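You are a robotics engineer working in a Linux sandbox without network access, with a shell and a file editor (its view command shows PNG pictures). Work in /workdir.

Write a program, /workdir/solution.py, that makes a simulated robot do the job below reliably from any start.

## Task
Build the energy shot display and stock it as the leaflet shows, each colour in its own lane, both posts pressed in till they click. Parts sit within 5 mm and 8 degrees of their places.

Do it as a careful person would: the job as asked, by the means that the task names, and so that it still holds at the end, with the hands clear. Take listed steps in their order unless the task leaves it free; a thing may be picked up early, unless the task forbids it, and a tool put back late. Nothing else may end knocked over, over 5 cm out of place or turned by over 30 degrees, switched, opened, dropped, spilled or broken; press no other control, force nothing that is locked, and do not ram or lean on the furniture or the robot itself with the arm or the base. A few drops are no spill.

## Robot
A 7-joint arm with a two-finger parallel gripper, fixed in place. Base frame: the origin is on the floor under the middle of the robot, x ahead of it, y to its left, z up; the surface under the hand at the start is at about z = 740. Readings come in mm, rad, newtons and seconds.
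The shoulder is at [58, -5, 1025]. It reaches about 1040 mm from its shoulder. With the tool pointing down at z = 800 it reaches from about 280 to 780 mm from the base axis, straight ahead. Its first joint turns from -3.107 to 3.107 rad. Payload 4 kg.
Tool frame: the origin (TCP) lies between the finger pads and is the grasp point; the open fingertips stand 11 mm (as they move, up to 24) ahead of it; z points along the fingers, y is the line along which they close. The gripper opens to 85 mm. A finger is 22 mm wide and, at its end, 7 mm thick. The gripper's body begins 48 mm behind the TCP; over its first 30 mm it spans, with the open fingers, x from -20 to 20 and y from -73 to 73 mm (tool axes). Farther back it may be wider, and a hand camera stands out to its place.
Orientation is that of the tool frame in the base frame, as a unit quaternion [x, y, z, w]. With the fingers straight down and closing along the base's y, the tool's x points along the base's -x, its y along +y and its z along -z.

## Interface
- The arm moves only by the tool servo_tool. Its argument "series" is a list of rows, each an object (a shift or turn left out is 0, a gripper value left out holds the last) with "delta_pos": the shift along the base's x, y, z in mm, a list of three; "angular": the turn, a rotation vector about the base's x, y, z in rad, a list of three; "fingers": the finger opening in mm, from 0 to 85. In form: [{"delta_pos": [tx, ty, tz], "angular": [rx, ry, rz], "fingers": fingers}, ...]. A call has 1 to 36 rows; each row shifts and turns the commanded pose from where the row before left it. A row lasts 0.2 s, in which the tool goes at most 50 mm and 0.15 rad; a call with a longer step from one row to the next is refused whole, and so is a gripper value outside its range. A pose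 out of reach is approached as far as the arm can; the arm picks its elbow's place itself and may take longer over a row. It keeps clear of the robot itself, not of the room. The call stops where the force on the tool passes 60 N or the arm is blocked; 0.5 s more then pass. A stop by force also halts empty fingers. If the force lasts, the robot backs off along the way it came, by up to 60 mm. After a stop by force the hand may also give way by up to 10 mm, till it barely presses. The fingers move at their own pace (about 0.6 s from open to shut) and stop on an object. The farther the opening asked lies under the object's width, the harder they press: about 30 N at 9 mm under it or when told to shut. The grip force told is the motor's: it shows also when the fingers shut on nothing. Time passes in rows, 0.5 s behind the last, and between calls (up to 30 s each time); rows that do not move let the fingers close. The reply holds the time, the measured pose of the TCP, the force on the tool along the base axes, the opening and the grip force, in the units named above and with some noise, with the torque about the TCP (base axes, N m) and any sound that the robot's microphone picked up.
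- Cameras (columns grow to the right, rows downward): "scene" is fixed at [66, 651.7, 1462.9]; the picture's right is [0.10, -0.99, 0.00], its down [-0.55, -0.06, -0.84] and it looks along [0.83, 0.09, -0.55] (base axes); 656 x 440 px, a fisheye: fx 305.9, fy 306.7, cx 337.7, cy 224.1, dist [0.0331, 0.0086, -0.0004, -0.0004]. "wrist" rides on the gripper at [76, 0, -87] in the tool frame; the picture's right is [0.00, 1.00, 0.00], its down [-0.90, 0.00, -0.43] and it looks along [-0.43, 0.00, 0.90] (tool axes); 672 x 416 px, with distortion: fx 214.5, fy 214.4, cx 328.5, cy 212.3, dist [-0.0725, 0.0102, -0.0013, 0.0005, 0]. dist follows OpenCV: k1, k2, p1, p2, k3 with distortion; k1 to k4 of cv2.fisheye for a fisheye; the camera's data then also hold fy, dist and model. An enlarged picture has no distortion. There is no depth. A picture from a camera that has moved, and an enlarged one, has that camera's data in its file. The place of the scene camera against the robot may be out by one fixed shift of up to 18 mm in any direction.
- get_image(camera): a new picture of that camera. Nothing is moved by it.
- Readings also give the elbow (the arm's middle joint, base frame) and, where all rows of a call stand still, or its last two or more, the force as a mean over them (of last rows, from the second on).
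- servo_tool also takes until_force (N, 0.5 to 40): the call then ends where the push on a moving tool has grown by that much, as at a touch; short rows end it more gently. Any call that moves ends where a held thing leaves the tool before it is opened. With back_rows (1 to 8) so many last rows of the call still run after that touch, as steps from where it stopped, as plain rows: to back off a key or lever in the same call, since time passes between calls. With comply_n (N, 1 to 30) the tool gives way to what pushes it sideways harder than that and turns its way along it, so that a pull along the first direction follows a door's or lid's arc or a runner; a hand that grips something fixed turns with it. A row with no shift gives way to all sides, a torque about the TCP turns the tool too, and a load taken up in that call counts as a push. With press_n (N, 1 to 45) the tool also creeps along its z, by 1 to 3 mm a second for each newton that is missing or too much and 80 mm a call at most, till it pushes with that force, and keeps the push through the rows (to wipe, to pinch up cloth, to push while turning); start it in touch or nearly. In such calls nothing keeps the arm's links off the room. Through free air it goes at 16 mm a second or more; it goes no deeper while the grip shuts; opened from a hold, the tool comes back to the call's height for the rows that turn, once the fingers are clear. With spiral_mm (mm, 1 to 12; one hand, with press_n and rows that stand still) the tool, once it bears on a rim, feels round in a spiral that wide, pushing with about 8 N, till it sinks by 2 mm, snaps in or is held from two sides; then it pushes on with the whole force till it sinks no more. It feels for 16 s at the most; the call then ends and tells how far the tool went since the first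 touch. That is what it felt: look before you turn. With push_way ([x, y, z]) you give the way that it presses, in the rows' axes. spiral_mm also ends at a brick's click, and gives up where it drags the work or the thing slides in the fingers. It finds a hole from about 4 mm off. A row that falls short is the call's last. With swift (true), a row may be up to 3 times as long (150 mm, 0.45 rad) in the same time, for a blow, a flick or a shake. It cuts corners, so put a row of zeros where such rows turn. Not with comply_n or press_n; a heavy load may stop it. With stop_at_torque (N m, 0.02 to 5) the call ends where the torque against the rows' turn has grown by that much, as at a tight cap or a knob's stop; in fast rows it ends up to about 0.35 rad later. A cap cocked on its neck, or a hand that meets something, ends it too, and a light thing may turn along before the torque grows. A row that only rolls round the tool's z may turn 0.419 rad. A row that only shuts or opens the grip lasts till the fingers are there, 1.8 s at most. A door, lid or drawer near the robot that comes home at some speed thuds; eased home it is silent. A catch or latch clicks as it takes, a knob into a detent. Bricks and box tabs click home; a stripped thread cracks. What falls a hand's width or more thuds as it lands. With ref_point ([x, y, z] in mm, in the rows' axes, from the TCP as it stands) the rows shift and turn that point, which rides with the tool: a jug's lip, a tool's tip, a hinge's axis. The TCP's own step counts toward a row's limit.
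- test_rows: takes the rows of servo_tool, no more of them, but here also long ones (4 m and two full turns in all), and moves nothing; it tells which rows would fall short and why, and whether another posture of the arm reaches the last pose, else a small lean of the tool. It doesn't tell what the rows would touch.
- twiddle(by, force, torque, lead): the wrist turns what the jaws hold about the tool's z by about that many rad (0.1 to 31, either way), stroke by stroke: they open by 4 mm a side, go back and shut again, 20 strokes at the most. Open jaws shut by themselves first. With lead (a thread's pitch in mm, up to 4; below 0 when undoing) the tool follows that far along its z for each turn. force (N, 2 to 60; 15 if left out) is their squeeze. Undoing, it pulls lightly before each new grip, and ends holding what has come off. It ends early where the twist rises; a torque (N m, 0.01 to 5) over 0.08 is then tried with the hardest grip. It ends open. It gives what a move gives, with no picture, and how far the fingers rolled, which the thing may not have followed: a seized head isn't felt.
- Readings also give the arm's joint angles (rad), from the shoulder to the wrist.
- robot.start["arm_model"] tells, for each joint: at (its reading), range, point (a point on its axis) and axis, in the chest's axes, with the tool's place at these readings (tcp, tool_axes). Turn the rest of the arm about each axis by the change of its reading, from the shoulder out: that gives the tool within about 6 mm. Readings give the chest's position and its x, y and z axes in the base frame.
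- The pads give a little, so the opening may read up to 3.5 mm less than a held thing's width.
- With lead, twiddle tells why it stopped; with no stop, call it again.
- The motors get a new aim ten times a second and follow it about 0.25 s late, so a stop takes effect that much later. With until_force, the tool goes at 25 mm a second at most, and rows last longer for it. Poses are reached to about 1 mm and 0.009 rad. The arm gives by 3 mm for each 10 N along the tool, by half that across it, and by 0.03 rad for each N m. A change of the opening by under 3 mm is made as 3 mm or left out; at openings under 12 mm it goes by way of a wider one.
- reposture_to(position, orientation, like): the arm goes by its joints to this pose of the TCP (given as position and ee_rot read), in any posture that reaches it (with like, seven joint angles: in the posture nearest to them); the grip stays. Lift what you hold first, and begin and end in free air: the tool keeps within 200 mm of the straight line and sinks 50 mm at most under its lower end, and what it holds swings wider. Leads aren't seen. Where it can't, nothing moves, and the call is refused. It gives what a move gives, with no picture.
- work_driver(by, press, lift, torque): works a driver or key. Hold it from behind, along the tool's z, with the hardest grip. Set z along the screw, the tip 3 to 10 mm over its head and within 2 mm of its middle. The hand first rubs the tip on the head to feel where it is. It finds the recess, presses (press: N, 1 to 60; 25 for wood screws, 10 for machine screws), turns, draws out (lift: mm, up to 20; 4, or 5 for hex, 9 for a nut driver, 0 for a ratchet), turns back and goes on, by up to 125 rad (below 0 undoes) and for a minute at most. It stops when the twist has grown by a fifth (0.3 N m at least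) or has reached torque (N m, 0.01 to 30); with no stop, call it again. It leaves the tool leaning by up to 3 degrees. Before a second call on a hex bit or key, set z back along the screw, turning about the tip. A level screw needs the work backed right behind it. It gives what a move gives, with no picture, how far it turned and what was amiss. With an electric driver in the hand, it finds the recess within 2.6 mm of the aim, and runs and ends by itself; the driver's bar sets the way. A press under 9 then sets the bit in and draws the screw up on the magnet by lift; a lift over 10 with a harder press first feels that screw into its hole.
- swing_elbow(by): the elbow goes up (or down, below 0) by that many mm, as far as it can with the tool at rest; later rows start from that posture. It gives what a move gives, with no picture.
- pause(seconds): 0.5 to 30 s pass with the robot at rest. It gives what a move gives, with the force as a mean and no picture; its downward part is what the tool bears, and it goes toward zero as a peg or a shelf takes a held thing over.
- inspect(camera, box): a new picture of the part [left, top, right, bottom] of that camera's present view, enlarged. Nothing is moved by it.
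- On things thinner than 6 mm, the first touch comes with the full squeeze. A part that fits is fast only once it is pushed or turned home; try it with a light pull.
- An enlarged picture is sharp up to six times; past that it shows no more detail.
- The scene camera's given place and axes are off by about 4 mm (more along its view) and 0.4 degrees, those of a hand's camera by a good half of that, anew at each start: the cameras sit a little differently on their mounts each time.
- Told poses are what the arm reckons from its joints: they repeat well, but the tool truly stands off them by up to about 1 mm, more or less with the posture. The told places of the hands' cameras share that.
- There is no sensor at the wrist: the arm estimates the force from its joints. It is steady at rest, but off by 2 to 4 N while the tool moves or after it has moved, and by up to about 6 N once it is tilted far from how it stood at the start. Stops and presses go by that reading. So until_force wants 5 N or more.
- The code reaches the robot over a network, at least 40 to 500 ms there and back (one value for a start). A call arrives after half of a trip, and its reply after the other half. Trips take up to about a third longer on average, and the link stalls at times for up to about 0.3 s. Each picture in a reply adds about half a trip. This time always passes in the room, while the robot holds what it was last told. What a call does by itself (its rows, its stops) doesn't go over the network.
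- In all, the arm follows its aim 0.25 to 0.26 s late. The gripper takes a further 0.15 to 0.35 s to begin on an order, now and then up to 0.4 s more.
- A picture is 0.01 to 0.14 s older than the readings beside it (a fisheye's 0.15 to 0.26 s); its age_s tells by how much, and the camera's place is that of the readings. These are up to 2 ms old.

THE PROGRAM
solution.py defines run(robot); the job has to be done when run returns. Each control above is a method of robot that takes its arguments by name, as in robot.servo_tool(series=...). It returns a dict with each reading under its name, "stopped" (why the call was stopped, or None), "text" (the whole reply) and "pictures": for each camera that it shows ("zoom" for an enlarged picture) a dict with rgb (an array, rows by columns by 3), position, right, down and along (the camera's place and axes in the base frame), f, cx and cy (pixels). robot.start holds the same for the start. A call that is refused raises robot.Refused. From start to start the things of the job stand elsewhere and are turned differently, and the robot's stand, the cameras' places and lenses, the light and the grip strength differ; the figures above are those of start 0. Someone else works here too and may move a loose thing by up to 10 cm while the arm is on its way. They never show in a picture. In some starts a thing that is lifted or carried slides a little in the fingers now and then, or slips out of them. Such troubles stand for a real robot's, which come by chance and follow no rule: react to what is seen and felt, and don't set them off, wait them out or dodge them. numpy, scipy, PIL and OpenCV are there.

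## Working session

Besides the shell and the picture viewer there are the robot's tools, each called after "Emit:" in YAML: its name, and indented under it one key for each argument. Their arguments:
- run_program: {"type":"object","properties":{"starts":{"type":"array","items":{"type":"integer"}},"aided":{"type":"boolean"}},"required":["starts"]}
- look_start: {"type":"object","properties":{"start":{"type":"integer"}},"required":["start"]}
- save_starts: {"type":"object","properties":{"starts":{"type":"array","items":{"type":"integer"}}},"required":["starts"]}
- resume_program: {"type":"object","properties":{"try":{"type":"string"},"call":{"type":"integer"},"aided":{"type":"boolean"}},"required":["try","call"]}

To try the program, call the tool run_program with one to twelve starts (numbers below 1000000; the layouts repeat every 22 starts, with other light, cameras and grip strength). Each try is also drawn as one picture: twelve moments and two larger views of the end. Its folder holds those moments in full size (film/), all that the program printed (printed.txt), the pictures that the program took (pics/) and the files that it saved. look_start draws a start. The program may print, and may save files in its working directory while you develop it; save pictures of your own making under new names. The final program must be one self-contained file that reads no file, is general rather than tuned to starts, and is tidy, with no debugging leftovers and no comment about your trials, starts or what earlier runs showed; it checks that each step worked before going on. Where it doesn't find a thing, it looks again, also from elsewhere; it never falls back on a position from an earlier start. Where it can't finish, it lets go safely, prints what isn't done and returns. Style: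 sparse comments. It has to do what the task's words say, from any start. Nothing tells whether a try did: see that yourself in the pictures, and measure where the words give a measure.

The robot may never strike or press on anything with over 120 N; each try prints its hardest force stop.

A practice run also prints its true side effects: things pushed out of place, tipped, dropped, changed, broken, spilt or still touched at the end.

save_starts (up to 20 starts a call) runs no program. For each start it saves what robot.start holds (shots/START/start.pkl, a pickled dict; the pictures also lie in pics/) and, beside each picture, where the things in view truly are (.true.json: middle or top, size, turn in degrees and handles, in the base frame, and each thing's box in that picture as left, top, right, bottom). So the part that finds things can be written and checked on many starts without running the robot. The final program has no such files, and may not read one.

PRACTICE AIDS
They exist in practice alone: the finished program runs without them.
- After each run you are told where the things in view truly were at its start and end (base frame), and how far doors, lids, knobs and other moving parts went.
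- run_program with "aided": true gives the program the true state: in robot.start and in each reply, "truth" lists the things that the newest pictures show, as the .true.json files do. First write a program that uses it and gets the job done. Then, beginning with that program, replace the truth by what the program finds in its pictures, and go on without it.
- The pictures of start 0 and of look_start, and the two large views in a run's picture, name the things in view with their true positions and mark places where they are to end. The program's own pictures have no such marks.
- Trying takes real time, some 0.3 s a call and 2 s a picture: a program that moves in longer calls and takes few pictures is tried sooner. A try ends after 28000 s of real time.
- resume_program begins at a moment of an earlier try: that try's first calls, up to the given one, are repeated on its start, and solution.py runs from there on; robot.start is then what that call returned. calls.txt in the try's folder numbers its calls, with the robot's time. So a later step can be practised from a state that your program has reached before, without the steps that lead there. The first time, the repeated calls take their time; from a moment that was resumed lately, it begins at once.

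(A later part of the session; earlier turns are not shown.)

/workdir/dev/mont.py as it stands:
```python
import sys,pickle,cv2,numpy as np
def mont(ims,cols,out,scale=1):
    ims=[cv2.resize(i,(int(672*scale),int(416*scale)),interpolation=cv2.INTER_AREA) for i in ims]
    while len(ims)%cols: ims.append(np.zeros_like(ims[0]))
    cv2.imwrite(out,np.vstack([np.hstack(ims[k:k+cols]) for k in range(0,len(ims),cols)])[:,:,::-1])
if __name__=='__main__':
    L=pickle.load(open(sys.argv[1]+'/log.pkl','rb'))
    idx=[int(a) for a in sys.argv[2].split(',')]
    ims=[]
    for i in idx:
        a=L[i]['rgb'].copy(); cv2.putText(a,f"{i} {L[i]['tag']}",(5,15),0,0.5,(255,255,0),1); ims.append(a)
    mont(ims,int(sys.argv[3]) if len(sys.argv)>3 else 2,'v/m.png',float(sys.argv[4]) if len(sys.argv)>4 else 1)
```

```bash
cd /workdir && ls . dev dev/src runs && cat dev/src/a_geometry.py
```

```text
.:
dev
pics
runs
shots
solution.py
start0
v

dev:
cam0.py
lib.py
mont.py
src
t_foot.py
x_survey.py
xlib.py

dev/src:
a_geometry.py
b_vision.py
c_arm.py

runs:
002_start1
003_start0
004_start0
005_start11
006_start0
007_start1
008_start3
008_start6
009_start22
009_start23
009_start24
009_start25
009_start26
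009_start27
009_start28
009_start29
009_start30
009_start31
010_start32
010_start33
010_start34
010_start35
010_start36
010_start37
010_start38
010_start39
010_start40
010_start41
"""Builds and stocks the energy shot display in the leaflet's order.

Every part is found with the wrist camera by fitting its known outline to picture edges.
Lengths are in mm, angles in rad, poses are 4x4 matrices. A part's own frame has its
origin in the middle of its underside, x along its length and z up.
"""
from functools import lru_cache
from itertools import product

import cv2
import numpy as np
from numpy.linalg import inv, norm
from scipy import ndimage
from scipy.spatial.transform import Rotation

UP = np.array([0.0, 0.0, 1.0])


# ---------------------------------------------------------------- geometry

def frame(shift=(0, 0, 0), turn=(0, 0, 0)):
    pose = np.eye(4)
    pose[:3, :3] = Rotation.from_rotvec(np.array(turn, float)).as_matrix()
    pose[:3, 3] = shift
    return pose


def flat(x, y, z=0.0, yaw=0.0):
    return frame((x, y, z), (0, 0, yaw))


def raised(pose, height):
    return flat(0, 0, height) @ pose


def turned_about(pose, point, turn):
    return frame(point, turn) @ frame(-np.asarray(point, float)) @ pose


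def apply(pose, points):
    return np.asarray(points, float) @ pose[:3, :3].T + pose[:3, 3]


def turn_between(a, b):
    return Rotation.from_matrix(b[:3, :3] @ a[:3, :3].T).as_rotvec()


def heading(vector):
    return np.arctan2(vector[1], vector[0])


def wrap(angle):
    return (angle + np.pi) % (2 * np.pi) - np.pi


def unit(vector):
    return vector / np.maximum(norm(vector, axis=-1, keepdims=True), 1e-9)


def ring(radius, z=0.0, count=48):
    angles = np.arange(count) * 2 * np.pi / count
    return np.c_[radius * np.cos(angles), radius * np.sin(angles), np.full(count, float(z))]


def lattice(middle, half, step, z):
    """Rows (y) by columns (x) of points on a level square."""
    ticks = np.arange(-half, half + step / 2, step)
    x, y = np.meshgrid(middle[0] + ticks, middle[1] + ticks)
    return np.dstack([x, y, np.full(x.shape, float(z))])


class Box:
    def __init__(self, low, high):
        self.low, self.high = np.minimum(low, high) * 1.0, np.maximum(low, high) * 1.0

    def corners(self):
        return np.array(list(product(*zip(self.low, self.high))))

    def skin(self, step):
        axes = [np.linspace(a, b, int(np.ceil((b - a) / step)) + 1) for a, b in zip(self.low, self.high)]
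        points = np.array(list(product(*axes)))
        return points[self.distance(points) > -1e-6]

    def distance(self, points):
        out = np.maximum(self.low - points, points - self.high)
        return norm(np.maximum(out, 0), axis=-1) + np.minimum(out.max(axis=-1), 0)

    def hides(self, eye, points, grow):
        way = points - eye + 1e-9
        a, b = (self.low - grow - eye) / way, (self.high + grow - eye) / way
        enter, leave = np.minimum(a, b).max(axis=1), np.maximum(a, b).min(axis=1)
        return np.maximum(enter, 0) < np.minimum(leave, 1)


class Rod:
    def __init__(self, radius, bottom, top):
        self.radius, self.bottom, self.top = radius, bottom, top

    def skin(self, step):
        levels = np.linspace(self.bottom, self.top, int(np.ceil((self.top - self.bottom) / step)) + 1)
        return np.vstack([ring(self.radius, z, 10) for z in levels])

    def distance(self, points):
        side = norm(points[:, :2], axis=1) - self.radius
        end = np.maximum(self.bottom - points[:, 2], points[:, 2] - self.top)
        return np.hypot(np.maximum(side, 0), np.maximum(end, 0)) + np.minimum(np.maximum(side, end), 0)

    def hides(self, eye, points, grow):
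        way = points - eye + 1e-9
        a, b = (self.bottom - grow - eye[2]) / way[:, 2], (self.top + grow - eye[2]) / way[:, 2]
        enter, leave = np.maximum(np.minimum(a, b), 0), np.minimum(np.maximum(a, b), 1)
        nearest = np.clip(-(way[:, :2] @ eye[:2]) / (way[:, :2] ** 2).sum(axis=1), enter, leave)
        return (enter < leave) & (norm(eye[:2] + way[:, :2] * nearest[:, None], axis=1) < self.radius + grow)


def along_polygon(corners, step):
    """Evenly spread points on a closed polygon, and its direction at each."""
    sides = np.roll(corners, -1, axis=0) - corners
    lengths = norm(sides, axis=1)
    ends = np.cumsum(lengths)
    marks = np.arange(step / 2, ends[-1], step)
    index = np.searchsorted(ends, marks)
    ways = unit(sides[index])
    return corners[index] + ways * (marks - ends[index] + lengths[index])[:, None], ways


class Shape:
    """Convex pieces give the silhouette, solids the bulk, marks the rims of dark openings."""

    def __init__(self, pieces, solids, marks=(), step=1.5):
        self.pieces, self.solids, self.step = pieces, solids, step
        self.marks = [along_polygon(mark, step) for mark in marks]
        self.corners = np.vstack(pieces)
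        self.size = np.ptp(self.corners, axis=0)
        self.skin = np.vstack([solid.skin(12) for solid in solids])

    def distance(self, points):
        return np.min([solid.distance(points) for solid in self.solids], axis=0)

    def hides(self, eye, points, grow):
        return np.any([solid.hides(eye, points, grow) for solid in self.solids], axis=0)

    def edges(self, eye):
        """Visible edge points, their directions, and whether each belongs to a mark."""
        points, ways = [], []
        for piece in self.pieces:
            along = unit(np.clip(eye, piece.min(axis=0), piece.max(axis=0)) - eye + 1e-6)
            right = unit(np.cross(along, (0.31, 0.95, 0.01)))
            rays = (piece - eye) @ np.array([right, np.cross(along, right), along]).T
            hull = cv2.convexHull(np.float32(1000 * rays[:, :2] / rays[:, 2:]), returnPoints=False)
            spots, directions = along_polygon(piece[hull.ravel()], self.step)
            clear = ~self.hides(eye, eye + 4 * (spots - eye), -0.3)
            points.append(spots[clear])
            ways.append(directions[clear])
        outer = sum(map(len, points))
        points, ways = points + [m[0] for m in self.marks], ways + [-m[1] for m in self.marks]
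        points, ways = np.vstack(points), np.vstack(ways)
        return points, ways, np.arange(len(points)) >= outer


def block(length, width, height, y=0.0, marks=(), step=3.0):
    box = Box((-length / 2, y - width / 2, 0), (length / 2, y + width / 2, height))
    return Shape([box.corners()], [box], marks, step)


def plate(length, height, radius):
    angles = np.linspace(0, np.pi / 2, 9)
    half = [(length / 2, 0)] + [(length / 2 - radius * (1 - np.cos(a)), height - radius * (1 - np.sin(a)))
                                for a in angles]
    corners = np.array([(side * x, y, z) for x, z in half for side in (-1, 1) for y in (-2.5, 2.5)])
    solids = [Box((-length / 2, -2.5, 0), (length / 2, 2.5, height - radius)),
              Box((radius - length / 2, -2.5, 0), (length / 2 - radius, 2.5, height))]
    return Shape([corners], solids, step=1.0)


def lathed(profiles, solids):
    return Shape([np.vstack([ring(r, z) for r, z in profile]) for profile in profiles], solids, step=1.0)


def oblong(x, y, length, width, z):
    return np.array([(x + a * length / 2, y + b * width / 2, z) for a, b in ((-1, -1), (1, -1), (1, 1), (-1, 1))])


# ---------------------------------------------------------------- the kit

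FOOT_TOP = 28.0
LANES = {"orange": -80.0, "green": 0.0, "purple": 80.0}
WELL_ROWS = (42.0, -4.0, -50.0)
DIVIDER_SLOTS = (-120.0, -40.0, 40.0, 120.0)
PANEL_ROW, DIVIDER_ROW, TAG_ROW, POST_ROW = 77.5, -4.0, -90.0, 88.0
POST_HOLES = (-118.0, 118.0)

SLOT_RIMS = ([oblong(0, PANEL_ROW, 191.4, 6.4, FOOT_TOP)]
             + [oblong(x, DIVIDER_ROW, 6.4, 131.4, FOOT_TOP) for x in DIVIDER_SLOTS]
             + [oblong(x, TAG_ROW, 57.4, 6.4, FOOT_TOP) for x in LANES.values()]
             + [ring(8.7, FOOT_TOP) + (x, POST_ROW, 0) for x in POST_HOLES])
WELL_RIMS = [ring(17.9, FOOT_TOP) + (x, y, 0) for x in LANES.values() for y in WELL_ROWS]

SHAPES = {
    "foot": block(272, 210, FOOT_TOP, marks=SLOT_RIMS + WELL_RIMS, step=2.5),
    "rack": block(244, 304, 24, y=-8),
    "stand": block(130, 50, 24),
    "header": block(268, 22, 50, step=1.5),
    "panel": plate(190, 82, 8),
    "divider": plate(130, 56, 16),
    "tag": plate(56, 50, 4),
    "bottle": lathed([[(15.5, 0), (17, 2), (17, 66), (12, 78)], [(13, 79), (13, 94)]],
                     [Rod(17, 2, 66), Rod(14.5, 0, 72), Rod(13, 72, 94)]),
    "post": lathed([[(7, 0), (8, 1), (8, 136)], [(4.5, 136), (4.5, 150), (3, 152)]],
                   [Rod(8, 1, 136), Rod(4.5, 0, 150)]),
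}

RACK_PARTS = ([("panel", "yellow", flat(0, 115, 5))]
              + [("divider", "white", flat(x, 0, 5, np.pi / 2)) for x in (75, 25, -25, -75)]
              + [("tag", "green", flat(88, -110, 5)), ("tag", "orange", flat(0, -145, 5)),
                 ("tag", "purple", flat(-88, -110, 5))])
STAND_PARTS = [("post", "grey", flat(x, 0, 5)) for x in (-40, 40)]


class Thing:
    """A part or holder; it rides with the thing or hand that it is in."""

    def __init__(self, kind, colour, local, holder=None):
        self.kind, self.colour, self.shape = kind, colour, SHAPES[kind]
        self.local, self.holder = local, holder

    def __str__(self):
        return f"{self.colour} {self.kind}"

    @property
    def pose(self):
        return self.local if self.holder is None else self.holder.pose @ self.local

    @pose.setter
    def pose(self, pose):
        self.local = pose if self.holder is None else inv(self.holder.pose) @ pose

    @property
    def middle(self):
        return apply(self.pose, UP * self.shape.size[2] / 2)

    def hand_to(self, holder):
        pose = self.pose
        self.holder = holder
        self.pose = pose

    def distance(self, points):
        return self.shape.distance(apply(inv(self.pose), points))

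    def hides(self, eye, points, grow):
        back = inv(self.pose)
        return self.shape.hides(apply(back, eye), apply(back, points), grow)


# ---------------------------------------------------------------- the hand

def fingertip(gap):
    """How far the fingertips stand ahead of the TCP."""
    return np.interp(gap, (0, 16, 26, 40, 56, 66, 85), (24.2, 24, 23.5, 22, 19.3, 17, 11))


def hand_boxes(gap):
    tip, half = fingertip(gap), gap / 2
    boxes = [Box((-19, -26, -46), (19, 26, -60)), Box((-19, -42, -60), (19, 42, -92)),
             Box((-14, -68, -60), (14, 68, -90)), Box((-36, -36, -92), (36, 36, -330)),
             Box((-52, -17, -80), (-30, 17, -120)), Box((63, -14, -78), (95, 14, -113)),
             Box((35, -45, -130), (75, 45, -160))]
    for side in (-1, 1):
        boxes += [Box((-11, side * half, tip), (11, side * (half + 7), tip - 38)),
                  Box((-8, side * half, tip - 6), (8, side * (half + 13.5), tip - 42)),
                  Box((-15, side * (half + 2), tip - 41), (15, side * (half + 19), tip - 56)),
                  Box((-14, side * (half + 2), tip - 45), (14, side * (half + 32), tip - 58)),
                  Box((-19, side * 8, tip - 55), (19, side * min(half + 43, 73), -62))]
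    return boxes


@lru_cache(maxsize=None)
def hand_skin(gap):
    return np.vstack([box.skin(7 if box.high[2] > -46 else 18) for box in hand_boxes(gap)])
```

```bash
cd /workdir && cat dev/src/b_vision.py
```

```text
# ---------------------------------------------------------------- pictures

# hue and its leeway in degrees, least saturation
COLOURS = {"red": (357, 12, 0.35), "orange": (20, 10, 0.6), "yellow": (45, 10, 0.65),
           "green": (130, 32, 0.35), "purple": (262, 28, 0.33), "wood": (33, 16, 0.28)}


class Lens:
    def __init__(self, picture):
        self.focal = np.array([picture["f"], picture.get("fy", picture["f"])], float)
        self.centre = np.array([picture["cx"], picture["cy"]], float)
        self.model = picture.get("model")
        self.dist = np.array(picture.get("dist", np.zeros(5)), float)
        self.size = np.array(picture["rgb"].shape[1::-1])

    def project(self, rays):
        plane = rays[..., :2] / np.maximum(rays[..., 2:], 1e-3)
        square = (plane ** 2).sum(axis=-1, keepdims=True)
        if self.model == "fisheye":
            radius = np.sqrt(square) + 1e-9
            angle = np.arctan(radius)
            plane = plane * angle / radius * np.polyval([*self.dist[3::-1], 1], angle ** 2)
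        elif self.dist.any():
            k1, k2, p1, p2, k3 = self.dist
            square, skew = np.minimum(square, 9), np.array([p2, p1])
            plane = plane * (np.polyval([k3, k2, k1, 1], square) + 2 * (plane @ skew)[..., None].clip(-0.1, 0.1))
            plane = plane + square * skew
        return np.clip(plane * self.focal + self.centre, -2e4, 2e4)

    def contains(self, pixels, border=2):
        return ((pixels >= border) & (pixels <= self.size - 1 - border)).all(axis=-1)


def told_pose(picture):
    pose = np.eye(4)
    axes = np.array([picture["right"], picture["down"], picture["along"]], float).T
    pose[:3, :3] = Rotation.from_matrix(axes).as_matrix()
    pose[:3, 3] = picture["position"]
    return pose


def sample(image, pixels):
    spots = np.float32(pixels).reshape(-1, 2)
    padded = np.zeros((-(-len(spots) // 1024) * 1024 or 1024, 2), np.float32)
    padded[:len(spots)] = spots
    values = cv2.remap(image, padded.reshape(-1, 1024, 2), None, cv2.INTER_LINEAR)
    return values.reshape(len(padded), -1)[:len(spots)].reshape(pixels.shape[:-1] + image.shape[2:])


class Mount:
    """Where a camera is said to sit on the tool, and by how much that is out."""

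    def __init__(self, told):
        self.told, self.error = told, np.eye(4)


class View:
    def __init__(self, picture, mount=None, gap=None):
        self.lens, self.told = Lens(picture), told_pose(picture)
        self.mount, self.gap = mount or Mount(np.eye(4)), gap
        self.rgb = np.float32(picture["rgb"])
        self.tool = self.told @ inv(self.mount.told)
        self.free = np.ones(self.rgb.shape[:2], np.float32)
        self.layers = {}
        if gap is not None:
            for box in hand_boxes(gap):
                if box.high[2] > -70:
                    self.paint(self.free, apply(self.tool, Box(box.low - 1, box.high + 1).corners()), 0)

    @property
    def pose(self):
        return self.told @ self.mount.error

    @property
    def eye(self):
        return self.pose[:3, 3]

    def project(self, points):
        return self.lens.project(apply(inv(self.pose), points))

    def paint(self, image, corners, value):
        rays = apply(inv(self.pose), corners)
        if rays[:, 2].max() < 5:
            return
        rays /= np.maximum(rays[:, 2:], 1)
        rays[:, 2] = 1
        hull = rays[cv2.convexHull(np.float32(rays[:, :2]), returnPoints=False).ravel()]
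        dense = np.linspace(hull, np.roll(hull, -1, axis=0), 12, axis=1).reshape(-1, 3)
        cv2.fillPoly(image, [np.int32(np.round(self.lens.project(dense)))], value)

    def unhidden(self, points, others, grow=2.0):
        clear = sample(self.free, self.project(points)) > 0.99
        for other in others:
            clear &= ~other.hides(self.eye, points, grow)
        return clear

    def likeness(self, colour):
        """For each pixel, 0 to 1: how much it looks like that colour."""
        if "hsv" not in self.layers:
            self.layers["hsv"] = cv2.cvtColor(cv2.GaussianBlur(self.rgb, (0, 0), 0.9) / 255, cv2.COLOR_RGB2HSV)
        if colour not in self.layers:
            hue, saturation, value = cv2.split(self.layers["hsv"])
            middle, leeway, least = COLOURS[colour]
            off = np.abs((hue - middle + 180) % 360 - 180)
            self.layers[colour] = np.float32(np.clip(0.5 + 2 * (1 - off / leeway), 0, 1)
                                             * np.clip(0.5 + (saturation - least) / 0.14, 0, 1)
                                             * np.clip((value - 0.05) / 0.05, 0, 1))
        return self.layers[colour]


# ---------------------------------------------------------------- fitting outlines to edges

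class Edges:
    """The picture edges that lie within a range (mm) of a thing's expected edges."""

    def __init__(self, view, thing, pose, others, span):
        self.view = view
        points, ways, marked = thing.shape.edges(apply(inv(pose), view.eye))
        world = apply(pose, points)
        pixels = view.project(world)
        scale = view.lens.focal[0] / np.maximum(apply(inv(view.pose), world)[:, 2], 30)
        keep = view.lens.contains(pixels, 5) & view.unhidden(world, others)
        points, ways, marked, pixels, scale = (a[keep] for a in (points, ways, marked, pixels, scale))
        along = unit(view.project(apply(pose, points + 0.2 * ways)) - pixels)
        self.points, self.normals, self.scale = points, along[:, ::-1] * (1, -1), scale
        self.offsets, self.trust = np.zeros(len(points)), np.zeros(len(points))
        if len(points):
            shift, self.trust = self.search(thing.colour, pixels, along, marked, np.clip(span * scale, 1.5, 60))
            self.offsets = (pixels * self.normals).sum(axis=1) + shift

    def search(self, colour, pixels, along, marked, spans):
        half = np.ceil(spans.max()) + 4
        steps = np.arange(-half, half + 0.1, 0.5)
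        spots = (pixels[:, None, None] + steps[:, None, None] * self.normals[:, None, None]
                 + np.arange(-1.5, 2)[:, None] * along[:, None, None])
        profile = sample(self.view.rgb, spots).mean(axis=2)
        slope = 2 * ndimage.gaussian_filter1d(profile, 1.8, axis=1, order=1, mode="nearest")
        outward = slope.sum(axis=2) / np.sqrt(3)
        strength = np.sqrt(outward ** 2 + 3 * np.maximum((slope ** 2).sum(axis=2) - outward ** 2, 0))
        fitting = self.plausibility(colour, spots, outward, marked)
        fitting *= ndimage.minimum_filter1d(sample(self.view.free, spots).min(axis=2), 7, axis=1) > 0.99
        peak = (strength >= np.roll(strength, 1, 1)) & (strength > np.roll(strength, -1, 1))
        near = np.abs(steps) / spans[:, None]
        score = np.sqrt(strength) * fitting * peak * (near <= 1) * (1 - 0.5 * near ** 2)
        rows, best = np.arange(len(score)), score.argmax(axis=1).clip(1, len(steps) - 2)
        before, top, after = (strength[rows, best + k] for k in (-1, 0, 1))
        fine = np.clip(0.25 * (after - before) / np.maximum(2 * top - before - after, 1e-6), -0.25, 0.25)
        grain = max(np.percentile(strength, 25), 0.3)
        trust = np.clip((top - 1.5 * min(grain, 1.5)) / 3, 0, 1) * (score[rows, best] > 0)
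        return steps[best] + fine, trust * np.minimum(2 * fitting[rows, best], 1)

    def plausibility(self, colour, spots, outward, marked):
        if colour in COLOURS:
            like = sample(self.view.likeness(colour), spots).mean(axis=2)
            return np.clip(np.roll(like, 5, 1) - np.roll(like, -5, 1), 0.15, 1)
        if colour == "black":
            return np.where(outward > 0, 1.0, np.where(marked, 0.0, 0.1)[:, None])
        if colour == "white":
            return np.where(outward < 0, 1.0, 0.5)
        return np.ones(outward.shape)

    def misses(self, pose):
        return (self.view.project(apply(pose, self.points)) * self.normals).sum(axis=1) - self.offsets


def solve(misses, weights, soft, values, leeway, rounds=4):
    """Robust least squares with a prior about zero; gives the values and their spread."""
    for _ in range(rounds):
        now = misses(values)
        slopes = np.array([(misses(values + 1e-3 * step) - now) / 1e-3 if step.any() else 0 * now
                           for step in np.diag(leeway)])
        weighted = slopes * weights / (1 + (now / soft) ** 2) ** 2
        normal = weighted @ slopes.T + np.eye(len(values))
        values = values - leeway * np.linalg.solve(normal, weighted @ now + values / np.maximum(leeway, 1e-12))
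    return values, leeway * np.sqrt(np.diag(inv(normal)))


class Fit:
    """A thing's pose as the views show it; leeway is the doubt beforehand, in its own axes."""

    def __init__(self, views, thing, others, leeway, spans, guess=None, pivot=(0, 0, 0)):
        guess = thing.pose if guess is None else guess
        others = [other for other in others if other is not thing]
        pivot, values = np.array(pivot, float), np.zeros(7)

        def posed(v):
            return guess @ frame(pivot + v[:3], v[3:6]) @ frame(-pivot)

        def misses(v):
            return np.concatenate([edges.misses(posed(v)) for edges in found]) + v[6]

        for span in spans:
            found = [Edges(view, thing, posed(values), others, span) for view in views]
            trust = np.concatenate([edges.trust for edges in found])
            scale = np.concatenate([edges.scale for edges in found])
            # The seventh value lets blur widen or narrow the outline as a whole.
            values, self.spread = solve(misses, trust, np.maximum(0.6 * span * scale, 1), values,
                                        np.array([*leeway, 0.4]))
        self.pose, self.change, self.found = posed(values), values[:6], found
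        close = np.abs(misses(values)) < np.maximum(0.8, 0.3 * scale)
        self.count = len(trust)
        self.support = float((close * np.minimum(2 * trust, 1)).sum() / max(self.count, 1))


def on_table(shift, yaw, height=0.0):
    return shift, shift, height, 0, 0, yaw


# ---------------------------------------------------------------- searching

def band_pass(image, valid):
    def blur(width):
        return cv2.GaussianBlur(image * valid, (0, 0), width) / (cv2.GaussianBlur(valid, (0, 0), width) + 1e-3)
    return np.clip(blur(0.7) - blur(3.0), -0.25, 0.25) * valid


@lru_cache(maxsize=None)
def foot_pattern(degrees, step):
    fine, half = 4, round(180 / step)
    side = 2 * half + 1
    image = np.ones((side * fine, side * fine), np.float32)
    for shade, outlines in ((0, [oblong(0, 0, 272, 210, 0)]), (-0.4, WELL_RIMS), (-1, SLOT_RIMS)):
        for outline in outlines:
            spots = apply(flat(0, 0, 0, np.radians(degrees)), outline)[:, :2] / step + half + 0.5
            cv2.fillPoly(image, [np.int32(spots * fine)], shade)
    image = cv2.resize(image, (side, side), interpolation=cv2.INTER_AREA)
    return band_pass(image, np.ones_like(image)), cv2.dilate(np.float32(image < 0.9), np.ones((7, 7)))


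def search_foot(view, table, middle, half, others=(), step=3.0):
    """The best match for the foot's pattern of slots and wells: its score and pose."""
    ground = lattice(middle, half + 180, step, table + FOOT_TOP)
    free = view.free.copy()
    for other in others:
        view.paint(free, apply(other.pose, other.shape.corners), 0)
    pixels = view.project(ground)
    valid = np.float32(sample(free, pixels) > 0.99)
    image = band_pass(np.log(sample(view.rgb, pixels).max(axis=2) + 8), valid)
    best = (-1.0, None)
    for degrees in range(0, 360, 4):
        pattern, region = foot_pattern(degrees, step)
        energy = np.maximum(cv2.matchTemplate(image ** 2, region, cv2.TM_CCORR), 0)
        score = cv2.matchTemplate(image, pattern, cv2.TM_CCORR) / (norm(pattern) * np.sqrt(energy + 10))
        row, column = np.unravel_index(score.argmax(), score.shape)
        if score[row, column] > best[0]:
            x, y, _ = ground[row + len(pattern) // 2, column + len(pattern) // 2]
            best = (float(score[row, column]), flat(x, y, table, np.radians(degrees)))
    return best
```

```bash
cd /workdir && cat dev/src/c_arm.py dev/x_survey.py dev/lib.py
```

```text
# ---------------------------------------------------------------- the arm

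SHOULDER = np.array([60.0, 0.0, 1025.0])
UPPER_ARM, FOREARM, HAND = 421.0, 314.0, 310.0
REACH = 722.0
DOWN = np.diag([1.0, -1.0, -1.0, 1.0])


class Trouble(Exception):
    """A step that didn't work."""


def upright_tool(point, yaw, lean=0.0):
    """Fingers down, the camera towards yaw; a lean above 0 points them that way too."""
    return flat(*point, yaw) @ DOWN @ frame(turn=(0, lean, 0))


def bearing(point):
    return heading(point[:2] - SHOULDER[:2])


def radius_of(point):
    return norm(point[:2] - SHOULDER[:2])


def around_base(radius, angle, z):
    return np.array([SHOULDER[0] + radius * np.cos(angle), SHOULDER[1] + radius * np.sin(angle), z])


def to_polar(pose):
    """Radius, bearing, height, roll and lean (two values) of the tool, seen from the first joint."""
    point = pose[:3, 3]
    local = flat(0, 0, 0, -bearing(point)) @ pose
    lean = unit(np.cross(-UP, local[:3, 2])) * np.arccos(np.clip(-local[2, 2], -1, 1))
    roll = heading((frame(turn=-lean) @ local)[:, 0])
    return np.array([radius_of(point), bearing(point), point[2], roll, lean[0], lean[1]])


def from_polar(polar):
    radius, angle, z, roll, lean_x, lean_y = polar
    return (flat(*around_base(radius, angle, z), angle) @ frame(turn=(lean_x, lean_y, 0))
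            @ flat(0, 0, 0, roll) @ DOWN)


def reach_left(pose):
    """Roughly the mm that the arm has to spare at this pose."""
    wrist = pose[:3, 3] - HAND * pose[:3, 2] - SHOULDER
    span = norm(wrist)
    bend = np.arccos(np.clip((span ** 2 + FOREARM ** 2 - UPPER_ARM ** 2) / (2 * span * FOREARM), -1, 1))
    pitch = np.arcsin(wrist[2] / span) - bend
    forearm = np.append(unit(wrist[:2]) * np.cos(pitch), np.sin(pitch))
    return min(REACH - span, norm(wrist[:2]) - 185, span - 265, 300 * (1.95 - np.arccos(forearm @ pose[:3, 2])))


def leaned_into_reach(pose):
    point = pose[:3, 3]
    side = np.array([np.sin(bearing(point)), -np.cos(bearing(point)), 0]) * (1 if radius_of(point) > 420 else -1)
    for lean in np.arange(0, 1.0, 0.01):
        leaned = turned_about(pose, point, side * lean)
        if reach_left(leaned) >= -3:
            return leaned
    return pose


def straight(a, b):
    turn, shift = turn_between(a, b), b[:3, 3] - a[:3, 3]
    count = int(max(norm(shift) / 10, norm(turn) / 0.05)) + 1
    return [frame(shift * t) @ turned_about(a, a[:3, 3], turn * t) for t in np.arange(1, count + 1) / count]


def paced(path, speed, spin):
    """One pose for each row along a dense path, easing in and out."""
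    costs = [max(norm(b[:3, 3] - a[:3, 3]) / speed, norm(turn_between(a, b)) / spin, 1e-6)
             for a, b in zip(path, path[1:])]
    marks = np.append(0, np.cumsum(costs))
    easing = 3 if speed > 10 and marks[-1] > 0.3 else 1
    count = int(np.ceil(marks[-1])) + easing - 1
    pace = np.minimum(np.minimum(np.arange(count) + 1, count - np.arange(count)), easing)
    poses = []
    for mark in np.cumsum(pace) / pace.sum() * marks[-1]:
        i = min(np.searchsorted(marks, mark), len(path) - 1)
        t, a, b = (mark - marks[i - 1]) / costs[i - 1], path[i - 1], path[i]
        poses.append(frame((b[:3, 3] - a[:3, 3]) * t) @ turned_about(a, a[:3, 3], turn_between(a, b) * t))
    return poses


class Arm:
    def __init__(self, robot):
        self.robot = robot
        self.read(robot.start)
        self.aim = self.pose
        picture = robot.start["pictures"].get("wrist") or robot.get_image(camera="wrist")["pictures"]["wrist"]
        self.lens = Lens(picture)
        self.mount = Mount(inv(self.pose) @ told_pose(picture))

    def read(self, reply):
        self.reply = reply
        self.pose = frame(reply["position"], Rotation.from_quat(reply["ee_rot"]).as_rotvec())
        self.gap, self.force = reply["finger_gap"], np.array(reply["force"])

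    def servo(self, rows, **options):
        self.read(self.robot.servo_tool(series=rows, **options))
        if self.reply["stopped"] or options:
            self.aim = self.pose
        return self.reply["stopped"]

    def follow(self, path, speed=42.0, spin=0.125, gap=None, rest=2, **options):
        """Runs along the path; gives the reason if it was stopped."""
        poses = [self.aim] + paced([self.aim] + path, speed, spin)
        rows = [{"delta_pos": (b[:3, 3] - a[:3, 3]).tolist(), "angular": turn_between(a, b).tolist()}
                for a, b in zip(poses, poses[1:])] + [{}] * rest
        if gap is not None:
            rows[0]["fingers"] = float(gap)
        self.aim = poses[-1]
        for first in range(0, len(rows), 36):
            if self.servo(rows[first:first + 36], **options):
                return self.reply["stopped"]
        return None

    def arrive(self, path, **options):
        stopped = self.follow(path, **options)
        if stopped:
            raise Trouble(stopped)
        for _ in range(2):
            if norm(self.pose[:3, 3] - path[-1][:3, 3]) < 4 and norm(turn_between(self.pose, path[-1])) < 0.04:
                return
            self.aim = self.pose
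            self.follow(straight(self.pose, path[-1]), speed=10)
        raise Trouble("the arm doesn't get there")

    def move(self, goal, **options):
        self.arrive(straight(self.aim, goal), **options)

    def route(self, goal, height):
        """Up to that height, round the base and down again."""
        ends = [[leaned_into_reach(p) for p in straight(pose, raised(pose, max(height - pose[2, 3], 0)))]
                for pose in (self.aim, goal)]
        a, b = to_polar(ends[0][-1]), to_polar(ends[1][-1])
        last_joint = self.reply["joint angles"][6]
        a[3] = last_joint + wrap(a[3] - last_joint)
        if abs(a[3] + wrap(b[3] - a[3])) < 3.3:
            b[3] = a[3] + wrap(b[3] - a[3])
        across = []
        for t in np.linspace(0, 1, 41)[1:]:
            polar = a + t * (b - a)
            way = abs(b[1] - a[1]) * polar[0]
            polar[0] = min(polar[0], max(540, a[0] - t * way, b[0] - (1 - t) * way))
            across.append(leaned_into_reach(from_polar(polar)))
        return ends[0] + across + ends[1][::-1] + [goal]

    def travel(self, goal, height, **options):
        self.arrive(self.route(goal, height), **options)

    def grip(self, gap):
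        self.servo([{"fingers": float(gap)}, {}, {}])

    def look(self, points=None, zoom=6.0):
        """A wrist picture; with points, enlarged as far as they stay in it."""
        reply = None
        if points is not None:
            camera = self.pose @ self.mount.told @ self.mount.error
            pixels = np.clip(self.lens.project(apply(inv(camera), points)), 0, self.lens.size)
            half = self.lens.size / 2 * max(1 / zoom, *((np.ptp(pixels, axis=0) + 12) / self.lens.size))
            if half[0] < 0.4 * self.lens.size[0]:
                middle = np.clip((pixels.min(axis=0) + pixels.max(axis=0)) / 2, half, self.lens.size - half)
                box = [int(round(v)) for v in (*(middle - half), *(middle + half))]
                reply = self.robot.inspect(camera="wrist", box=box)["pictures"]["zoom"]
        picture = reply or self.robot.get_image(camera="wrist")["pictures"]["wrist"]
        view = View(picture, self.mount, self.gap)
        self.pose = view.tool
        return view

def run(robot):
    import pickle
    arm=Arm(robot); pics=[]
    V=[View(robot.start['pictures']['wrist'],arm.mount,arm.gap),View(robot.start['pictures']['scene'])]
    sc,F=max((search_foot(v,740,(400,200),550) for v in V),key=lambda a:a[0])
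    b=bearing(F[:3,3]); r=min(radius_of(F[:3,3]),520)
    out=[]; TR={}; cal=[]
    def keep(r):
        for t in r['truth']: TR[(t['name'],tuple(t['centre']))]=t
        return list(r['pictures'].values())[0]
    for db,roll,rr,z,lean in ((0,0,r-20,1100,0.2),(0.42,0,r,1080,0.25),(0.42,1.57,r,1060,0.25),(-0.42,0,r-20,1080,0.25),(-0.42,-1.57,r,1060,0.35)):
        T=upright_tool(around_base(rr,b+db,z),b+db+roll,lean)
        arm.travel(leaned_into_reach(T),1000)
        out.append(keep(robot.get_image(camera='wrist')))
    cal.append((keep(robot.inspect(camera='wrist',box=[205,200,455,354])),arm.gap))
    for roll,lean in ((-2.0,0.1),(0,0.1),(2.0,0.1)):
        T=upright_tool(F[:3,3]+UP*190,b+roll,lean)
        T=frame(-45*unit(T[:3,0]*(1,1,0)))@T
        arm.travel(leaned_into_reach(T),960)
        cal.append((keep(robot.inspect(camera='wrist',box=[105,30,555,309])),arm.gap))
    pickle.dump(dict(mount=arm.mount.told,wide=out,cal=cal,truth=list(TR.values())),open('survey.pkl','wb'))
import glob,pickle,json,os,sys,time
_src=''.join(open(f).read() for f in sorted(glob.glob('/workdir/dev/src/*.py')))
open('/tmp/sol_cat.py','w').write(_src)
exec(compile(_src,'/tmp/sol_cat.py','exec'))
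np.set_printoptions(precision=2,suppress=True,linewidth=170)
from mont import mont
def truth(s):
    T={}
    for c in ('scene','wrist'):
        for t in json.load(open(f'/workdir/shots/{s}/pics/000_{c}.true.json'))['things']: T[(t['name'],tuple(t['centre']))]=t
    return list(T.values())
def overlay(fit,k=0,im=None,gain=0.7):
    e=fit.found[k]
    if im is None: im=np.uint8(255*(e.view.rgb/255)**gain*(0.75+0.25*e.view.free[...,None]))
    px=e.view.project(apply(fit.pose,e.points)); m=e.misses(fit.pose)
    for p,mi,t,sc in zip(px,m,e.trust,e.scale):
        c=(0,0,255) if t<0.25 else (0,255,0) if abs(mi)<max(0.8,0.3*sc) else (255,0,0)
        u,v=int(round(p[0])),int(round(p[1]))
        if 0<=u<im.shape[1] and 0<=v<im.shape[0]: im[v,u]=c; im[v,max(u-1,0)]=c
    return im
```

```bash
cd /workdir/dev && cat mont.py t_foot.py && python3 -c "
from lib import *
d=pickle.load(open('../runs/009_start22/survey.pkl','rb'))
print(d['mount'])
for t in d['truth']: print({k:v for k,v in t.items() if k!='box'})
print({k:(v if k!='rgb' else v.shape) for k,v in d['cal'][0][0].items()})
mont([p['rgb'] for p in d['wide']]+[c[0]['rgb'] for c in d['cal']],3,'/workdir/v/m.png',1.0)
"
```

```text
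import sys,pickle,cv2,numpy as np
def mont(ims,cols,out,scale=1):
    ims=[cv2.resize(i,(int(672*scale),int(416*scale)),interpolation=cv2.INTER_AREA) for i in ims]
    while len(ims)%cols: ims.append(np.zeros_like(ims[0]))
    cv2.imwrite(out,np.vstack([np.hstack(ims[k:k+cols]) for k in range(0,len(ims),cols)])[:,:,::-1])
if __name__=='__main__':
    L=pickle.load(open(sys.argv[1]+'/log.pkl','rb'))
    idx=[int(a) for a in sys.argv[2].split(',')]
    ims=[]
    for i in idx:
        a=L[i]['rgb'].copy(); cv2.putText(a,f"{i} {L[i]['tag']}",(5,15),0,0.5,(255,255,0),1); ims.append(a)
    mont(ims,int(sys.argv[3]) if len(sys.argv)>3 else 2,'v/m.png',float(sys.argv[4]) if len(sys.argv)>4 else 1)
from lib import *
for s in range(20):
    d=pickle.load(open(f'/workdir/shots/{s}/start.pkl','rb'))
    T=frame(d['position'],Rotation.from_quat(d['ee_rot']).as_rotvec())
    m=Mount(inv(T)@told_pose(d['pictures']['wrist']))
    F=[t for t in truth(s) if 'foot' in t['name']][0]
    out=[]
    for v in (View(d['pictures']['wrist'],m,85),View(d['pictures']['scene'])):
        t=time.time(); sc,P=search_foot(v,740,(400,200),550)
        out+=[round(sc,2),P[:2,3]-F['centre'][:2],round(np.degrees(wrap(heading(P[:,0])-np.radians(F['yaw'])))),round(time.time()-t,1)]
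    print(s,*out)
[[ -0.    -0.9   -0.43  75.2 ]
 [  1.    -0.     0.     0.6 ]
 [ -0.    -0.43   0.9  -87.1 ]
 [  0.     0.     0.     1.  ]]
{'name': 'display foot', 'centre': [493.0, 165.0, 754.0], 'size': [272.0, 210.0, 28.0], 'yaw': -91.0, 'tilt': 0, 'foot_top_z': [740.0, 768.0]}
{'name': 'lane divider', 'centre': [443.0, 554.0, 773.0], 'size': [130.0, 5.0, 56.0], 'yaw': -6.0, 'tilt': 0, 'foot_top_z': [745.0, 801.0]}
{'name': 'lane divider', 'centre': [438.0, 504.0, 773.0], 'size': [130.0, 5.0, 56.0], 'yaw': -6.0, 'tilt': 0, 'foot_top_z': [745.0, 801.0]}
{'name': 'lane divider', 'centre': [433.0, 455.0, 773.0], 'size': [130.0, 5.0, 56.0], 'yaw': -6.0, 'tilt': 0, 'foot_top_z': [745.0, 801.0]}
{'name': 'lane divider', 'centre': [428.0, 405.0, 773.0], 'size': [130.0, 5.0, 56.0], 'yaw': -6.0, 'tilt': 0, 'foot_top_z': [745.0, 801.0]}
{'name': 'yellow panel', 'centre': [550.0, 468.0, 786.0], 'size': [190.0, 5.0, 82.0], 'yaw': -96.0, 'tilt': 0, 'foot_top_z': [745.0, 827.0]}
{'name': 'header sign', 'centre': [326.0, 149.0, 765.0], 'size': [268.0, 22.0, 50.0], 'yaw': 98.0, 'tilt': 0, 'foot_top_z': [740.0, 790.0]}
{'name': 'orange price tag', 'centre': [291.0, 494.0, 770.0], 'size': [56.0, 5.0, 50.0], 'yaw': -96.0, 'tilt': 0, 'foot_top_z': [745.0, 795.0]}
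{'name': 'orange shot bottle', 'centre': [438.0, -329.0, 787.0], 'size': [34.0, 34.0, 94.0], 'yaw': -22.0, 'tilt': 0, 'foot_top_z': [740.0, 834.0]}
{'name': 'orange shot bottle', 'centre': [334.0, -264.0, 787.0], 'size': [34.0, 34.0, 94.0], 'yaw': 1.0, 'tilt': 0, 'foot_top_z': [740.0, 834.0]}
{'name': 'orange shot bottle', 'centre': [611.0, -347.0, 787.0], 'size': [34.0, 34.0, 94.0], 'yaw': -1.0, 'tilt': 0, 'foot_top_z': [740.0, 834.0]}
{'name': 'green price tag', 'centre': [317.0, 403.0, 770.0], 'size': [56.0, 5.0, 50.0], 'yaw': -96.0, 'tilt': 0, 'foot_top_z': [745.0, 795.0]}
{'name': 'green shot bottle', 'centre': [674.0, -100.0, 787.0], 'size': [34.0, 34.0, 94.0], 'yaw': -159.0, 'tilt': 0, 'foot_top_z': [740.0, 834.0]}
{'name': 'green shot bottle', 'centre': [709.0, 104.0, 787.0], 'size': [34.0, 34.0, 94.0], 'yaw': -75.0, 'tilt': 0, 'foot_top_z': [740.0, 834.0]}
{'name': 'green shot bottle', 'centre': [314.0, -201.0, 787.0], 'size': [34.0, 34.0, 94.0], 'yaw': -2.0, 'tilt': 0, 'foot_top_z': [740.0, 834.0]}
{'name': 'purple price tag', 'centre': [335.0, 578.0, 770.0], 'size': [56.0, 5.0, 50.0], 'yaw': -96.0, 'tilt': 0, 'foot_top_z': [745.0, 795.0]}
{'position': array([ 519.2,  -48.4, 1168.2]), 'right': array([-1.  ,  0.02,  0.  ]), 'down': array([0.02, 0.99, 0.1 ]), 'along': array([ 0.  ,  0.1 , -0.99]), 'f': 543.4, 'cx': 332.2, 'cy': 32.8, 'age_s': 0.02, 'rgb': (416, 672, 3)}
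```

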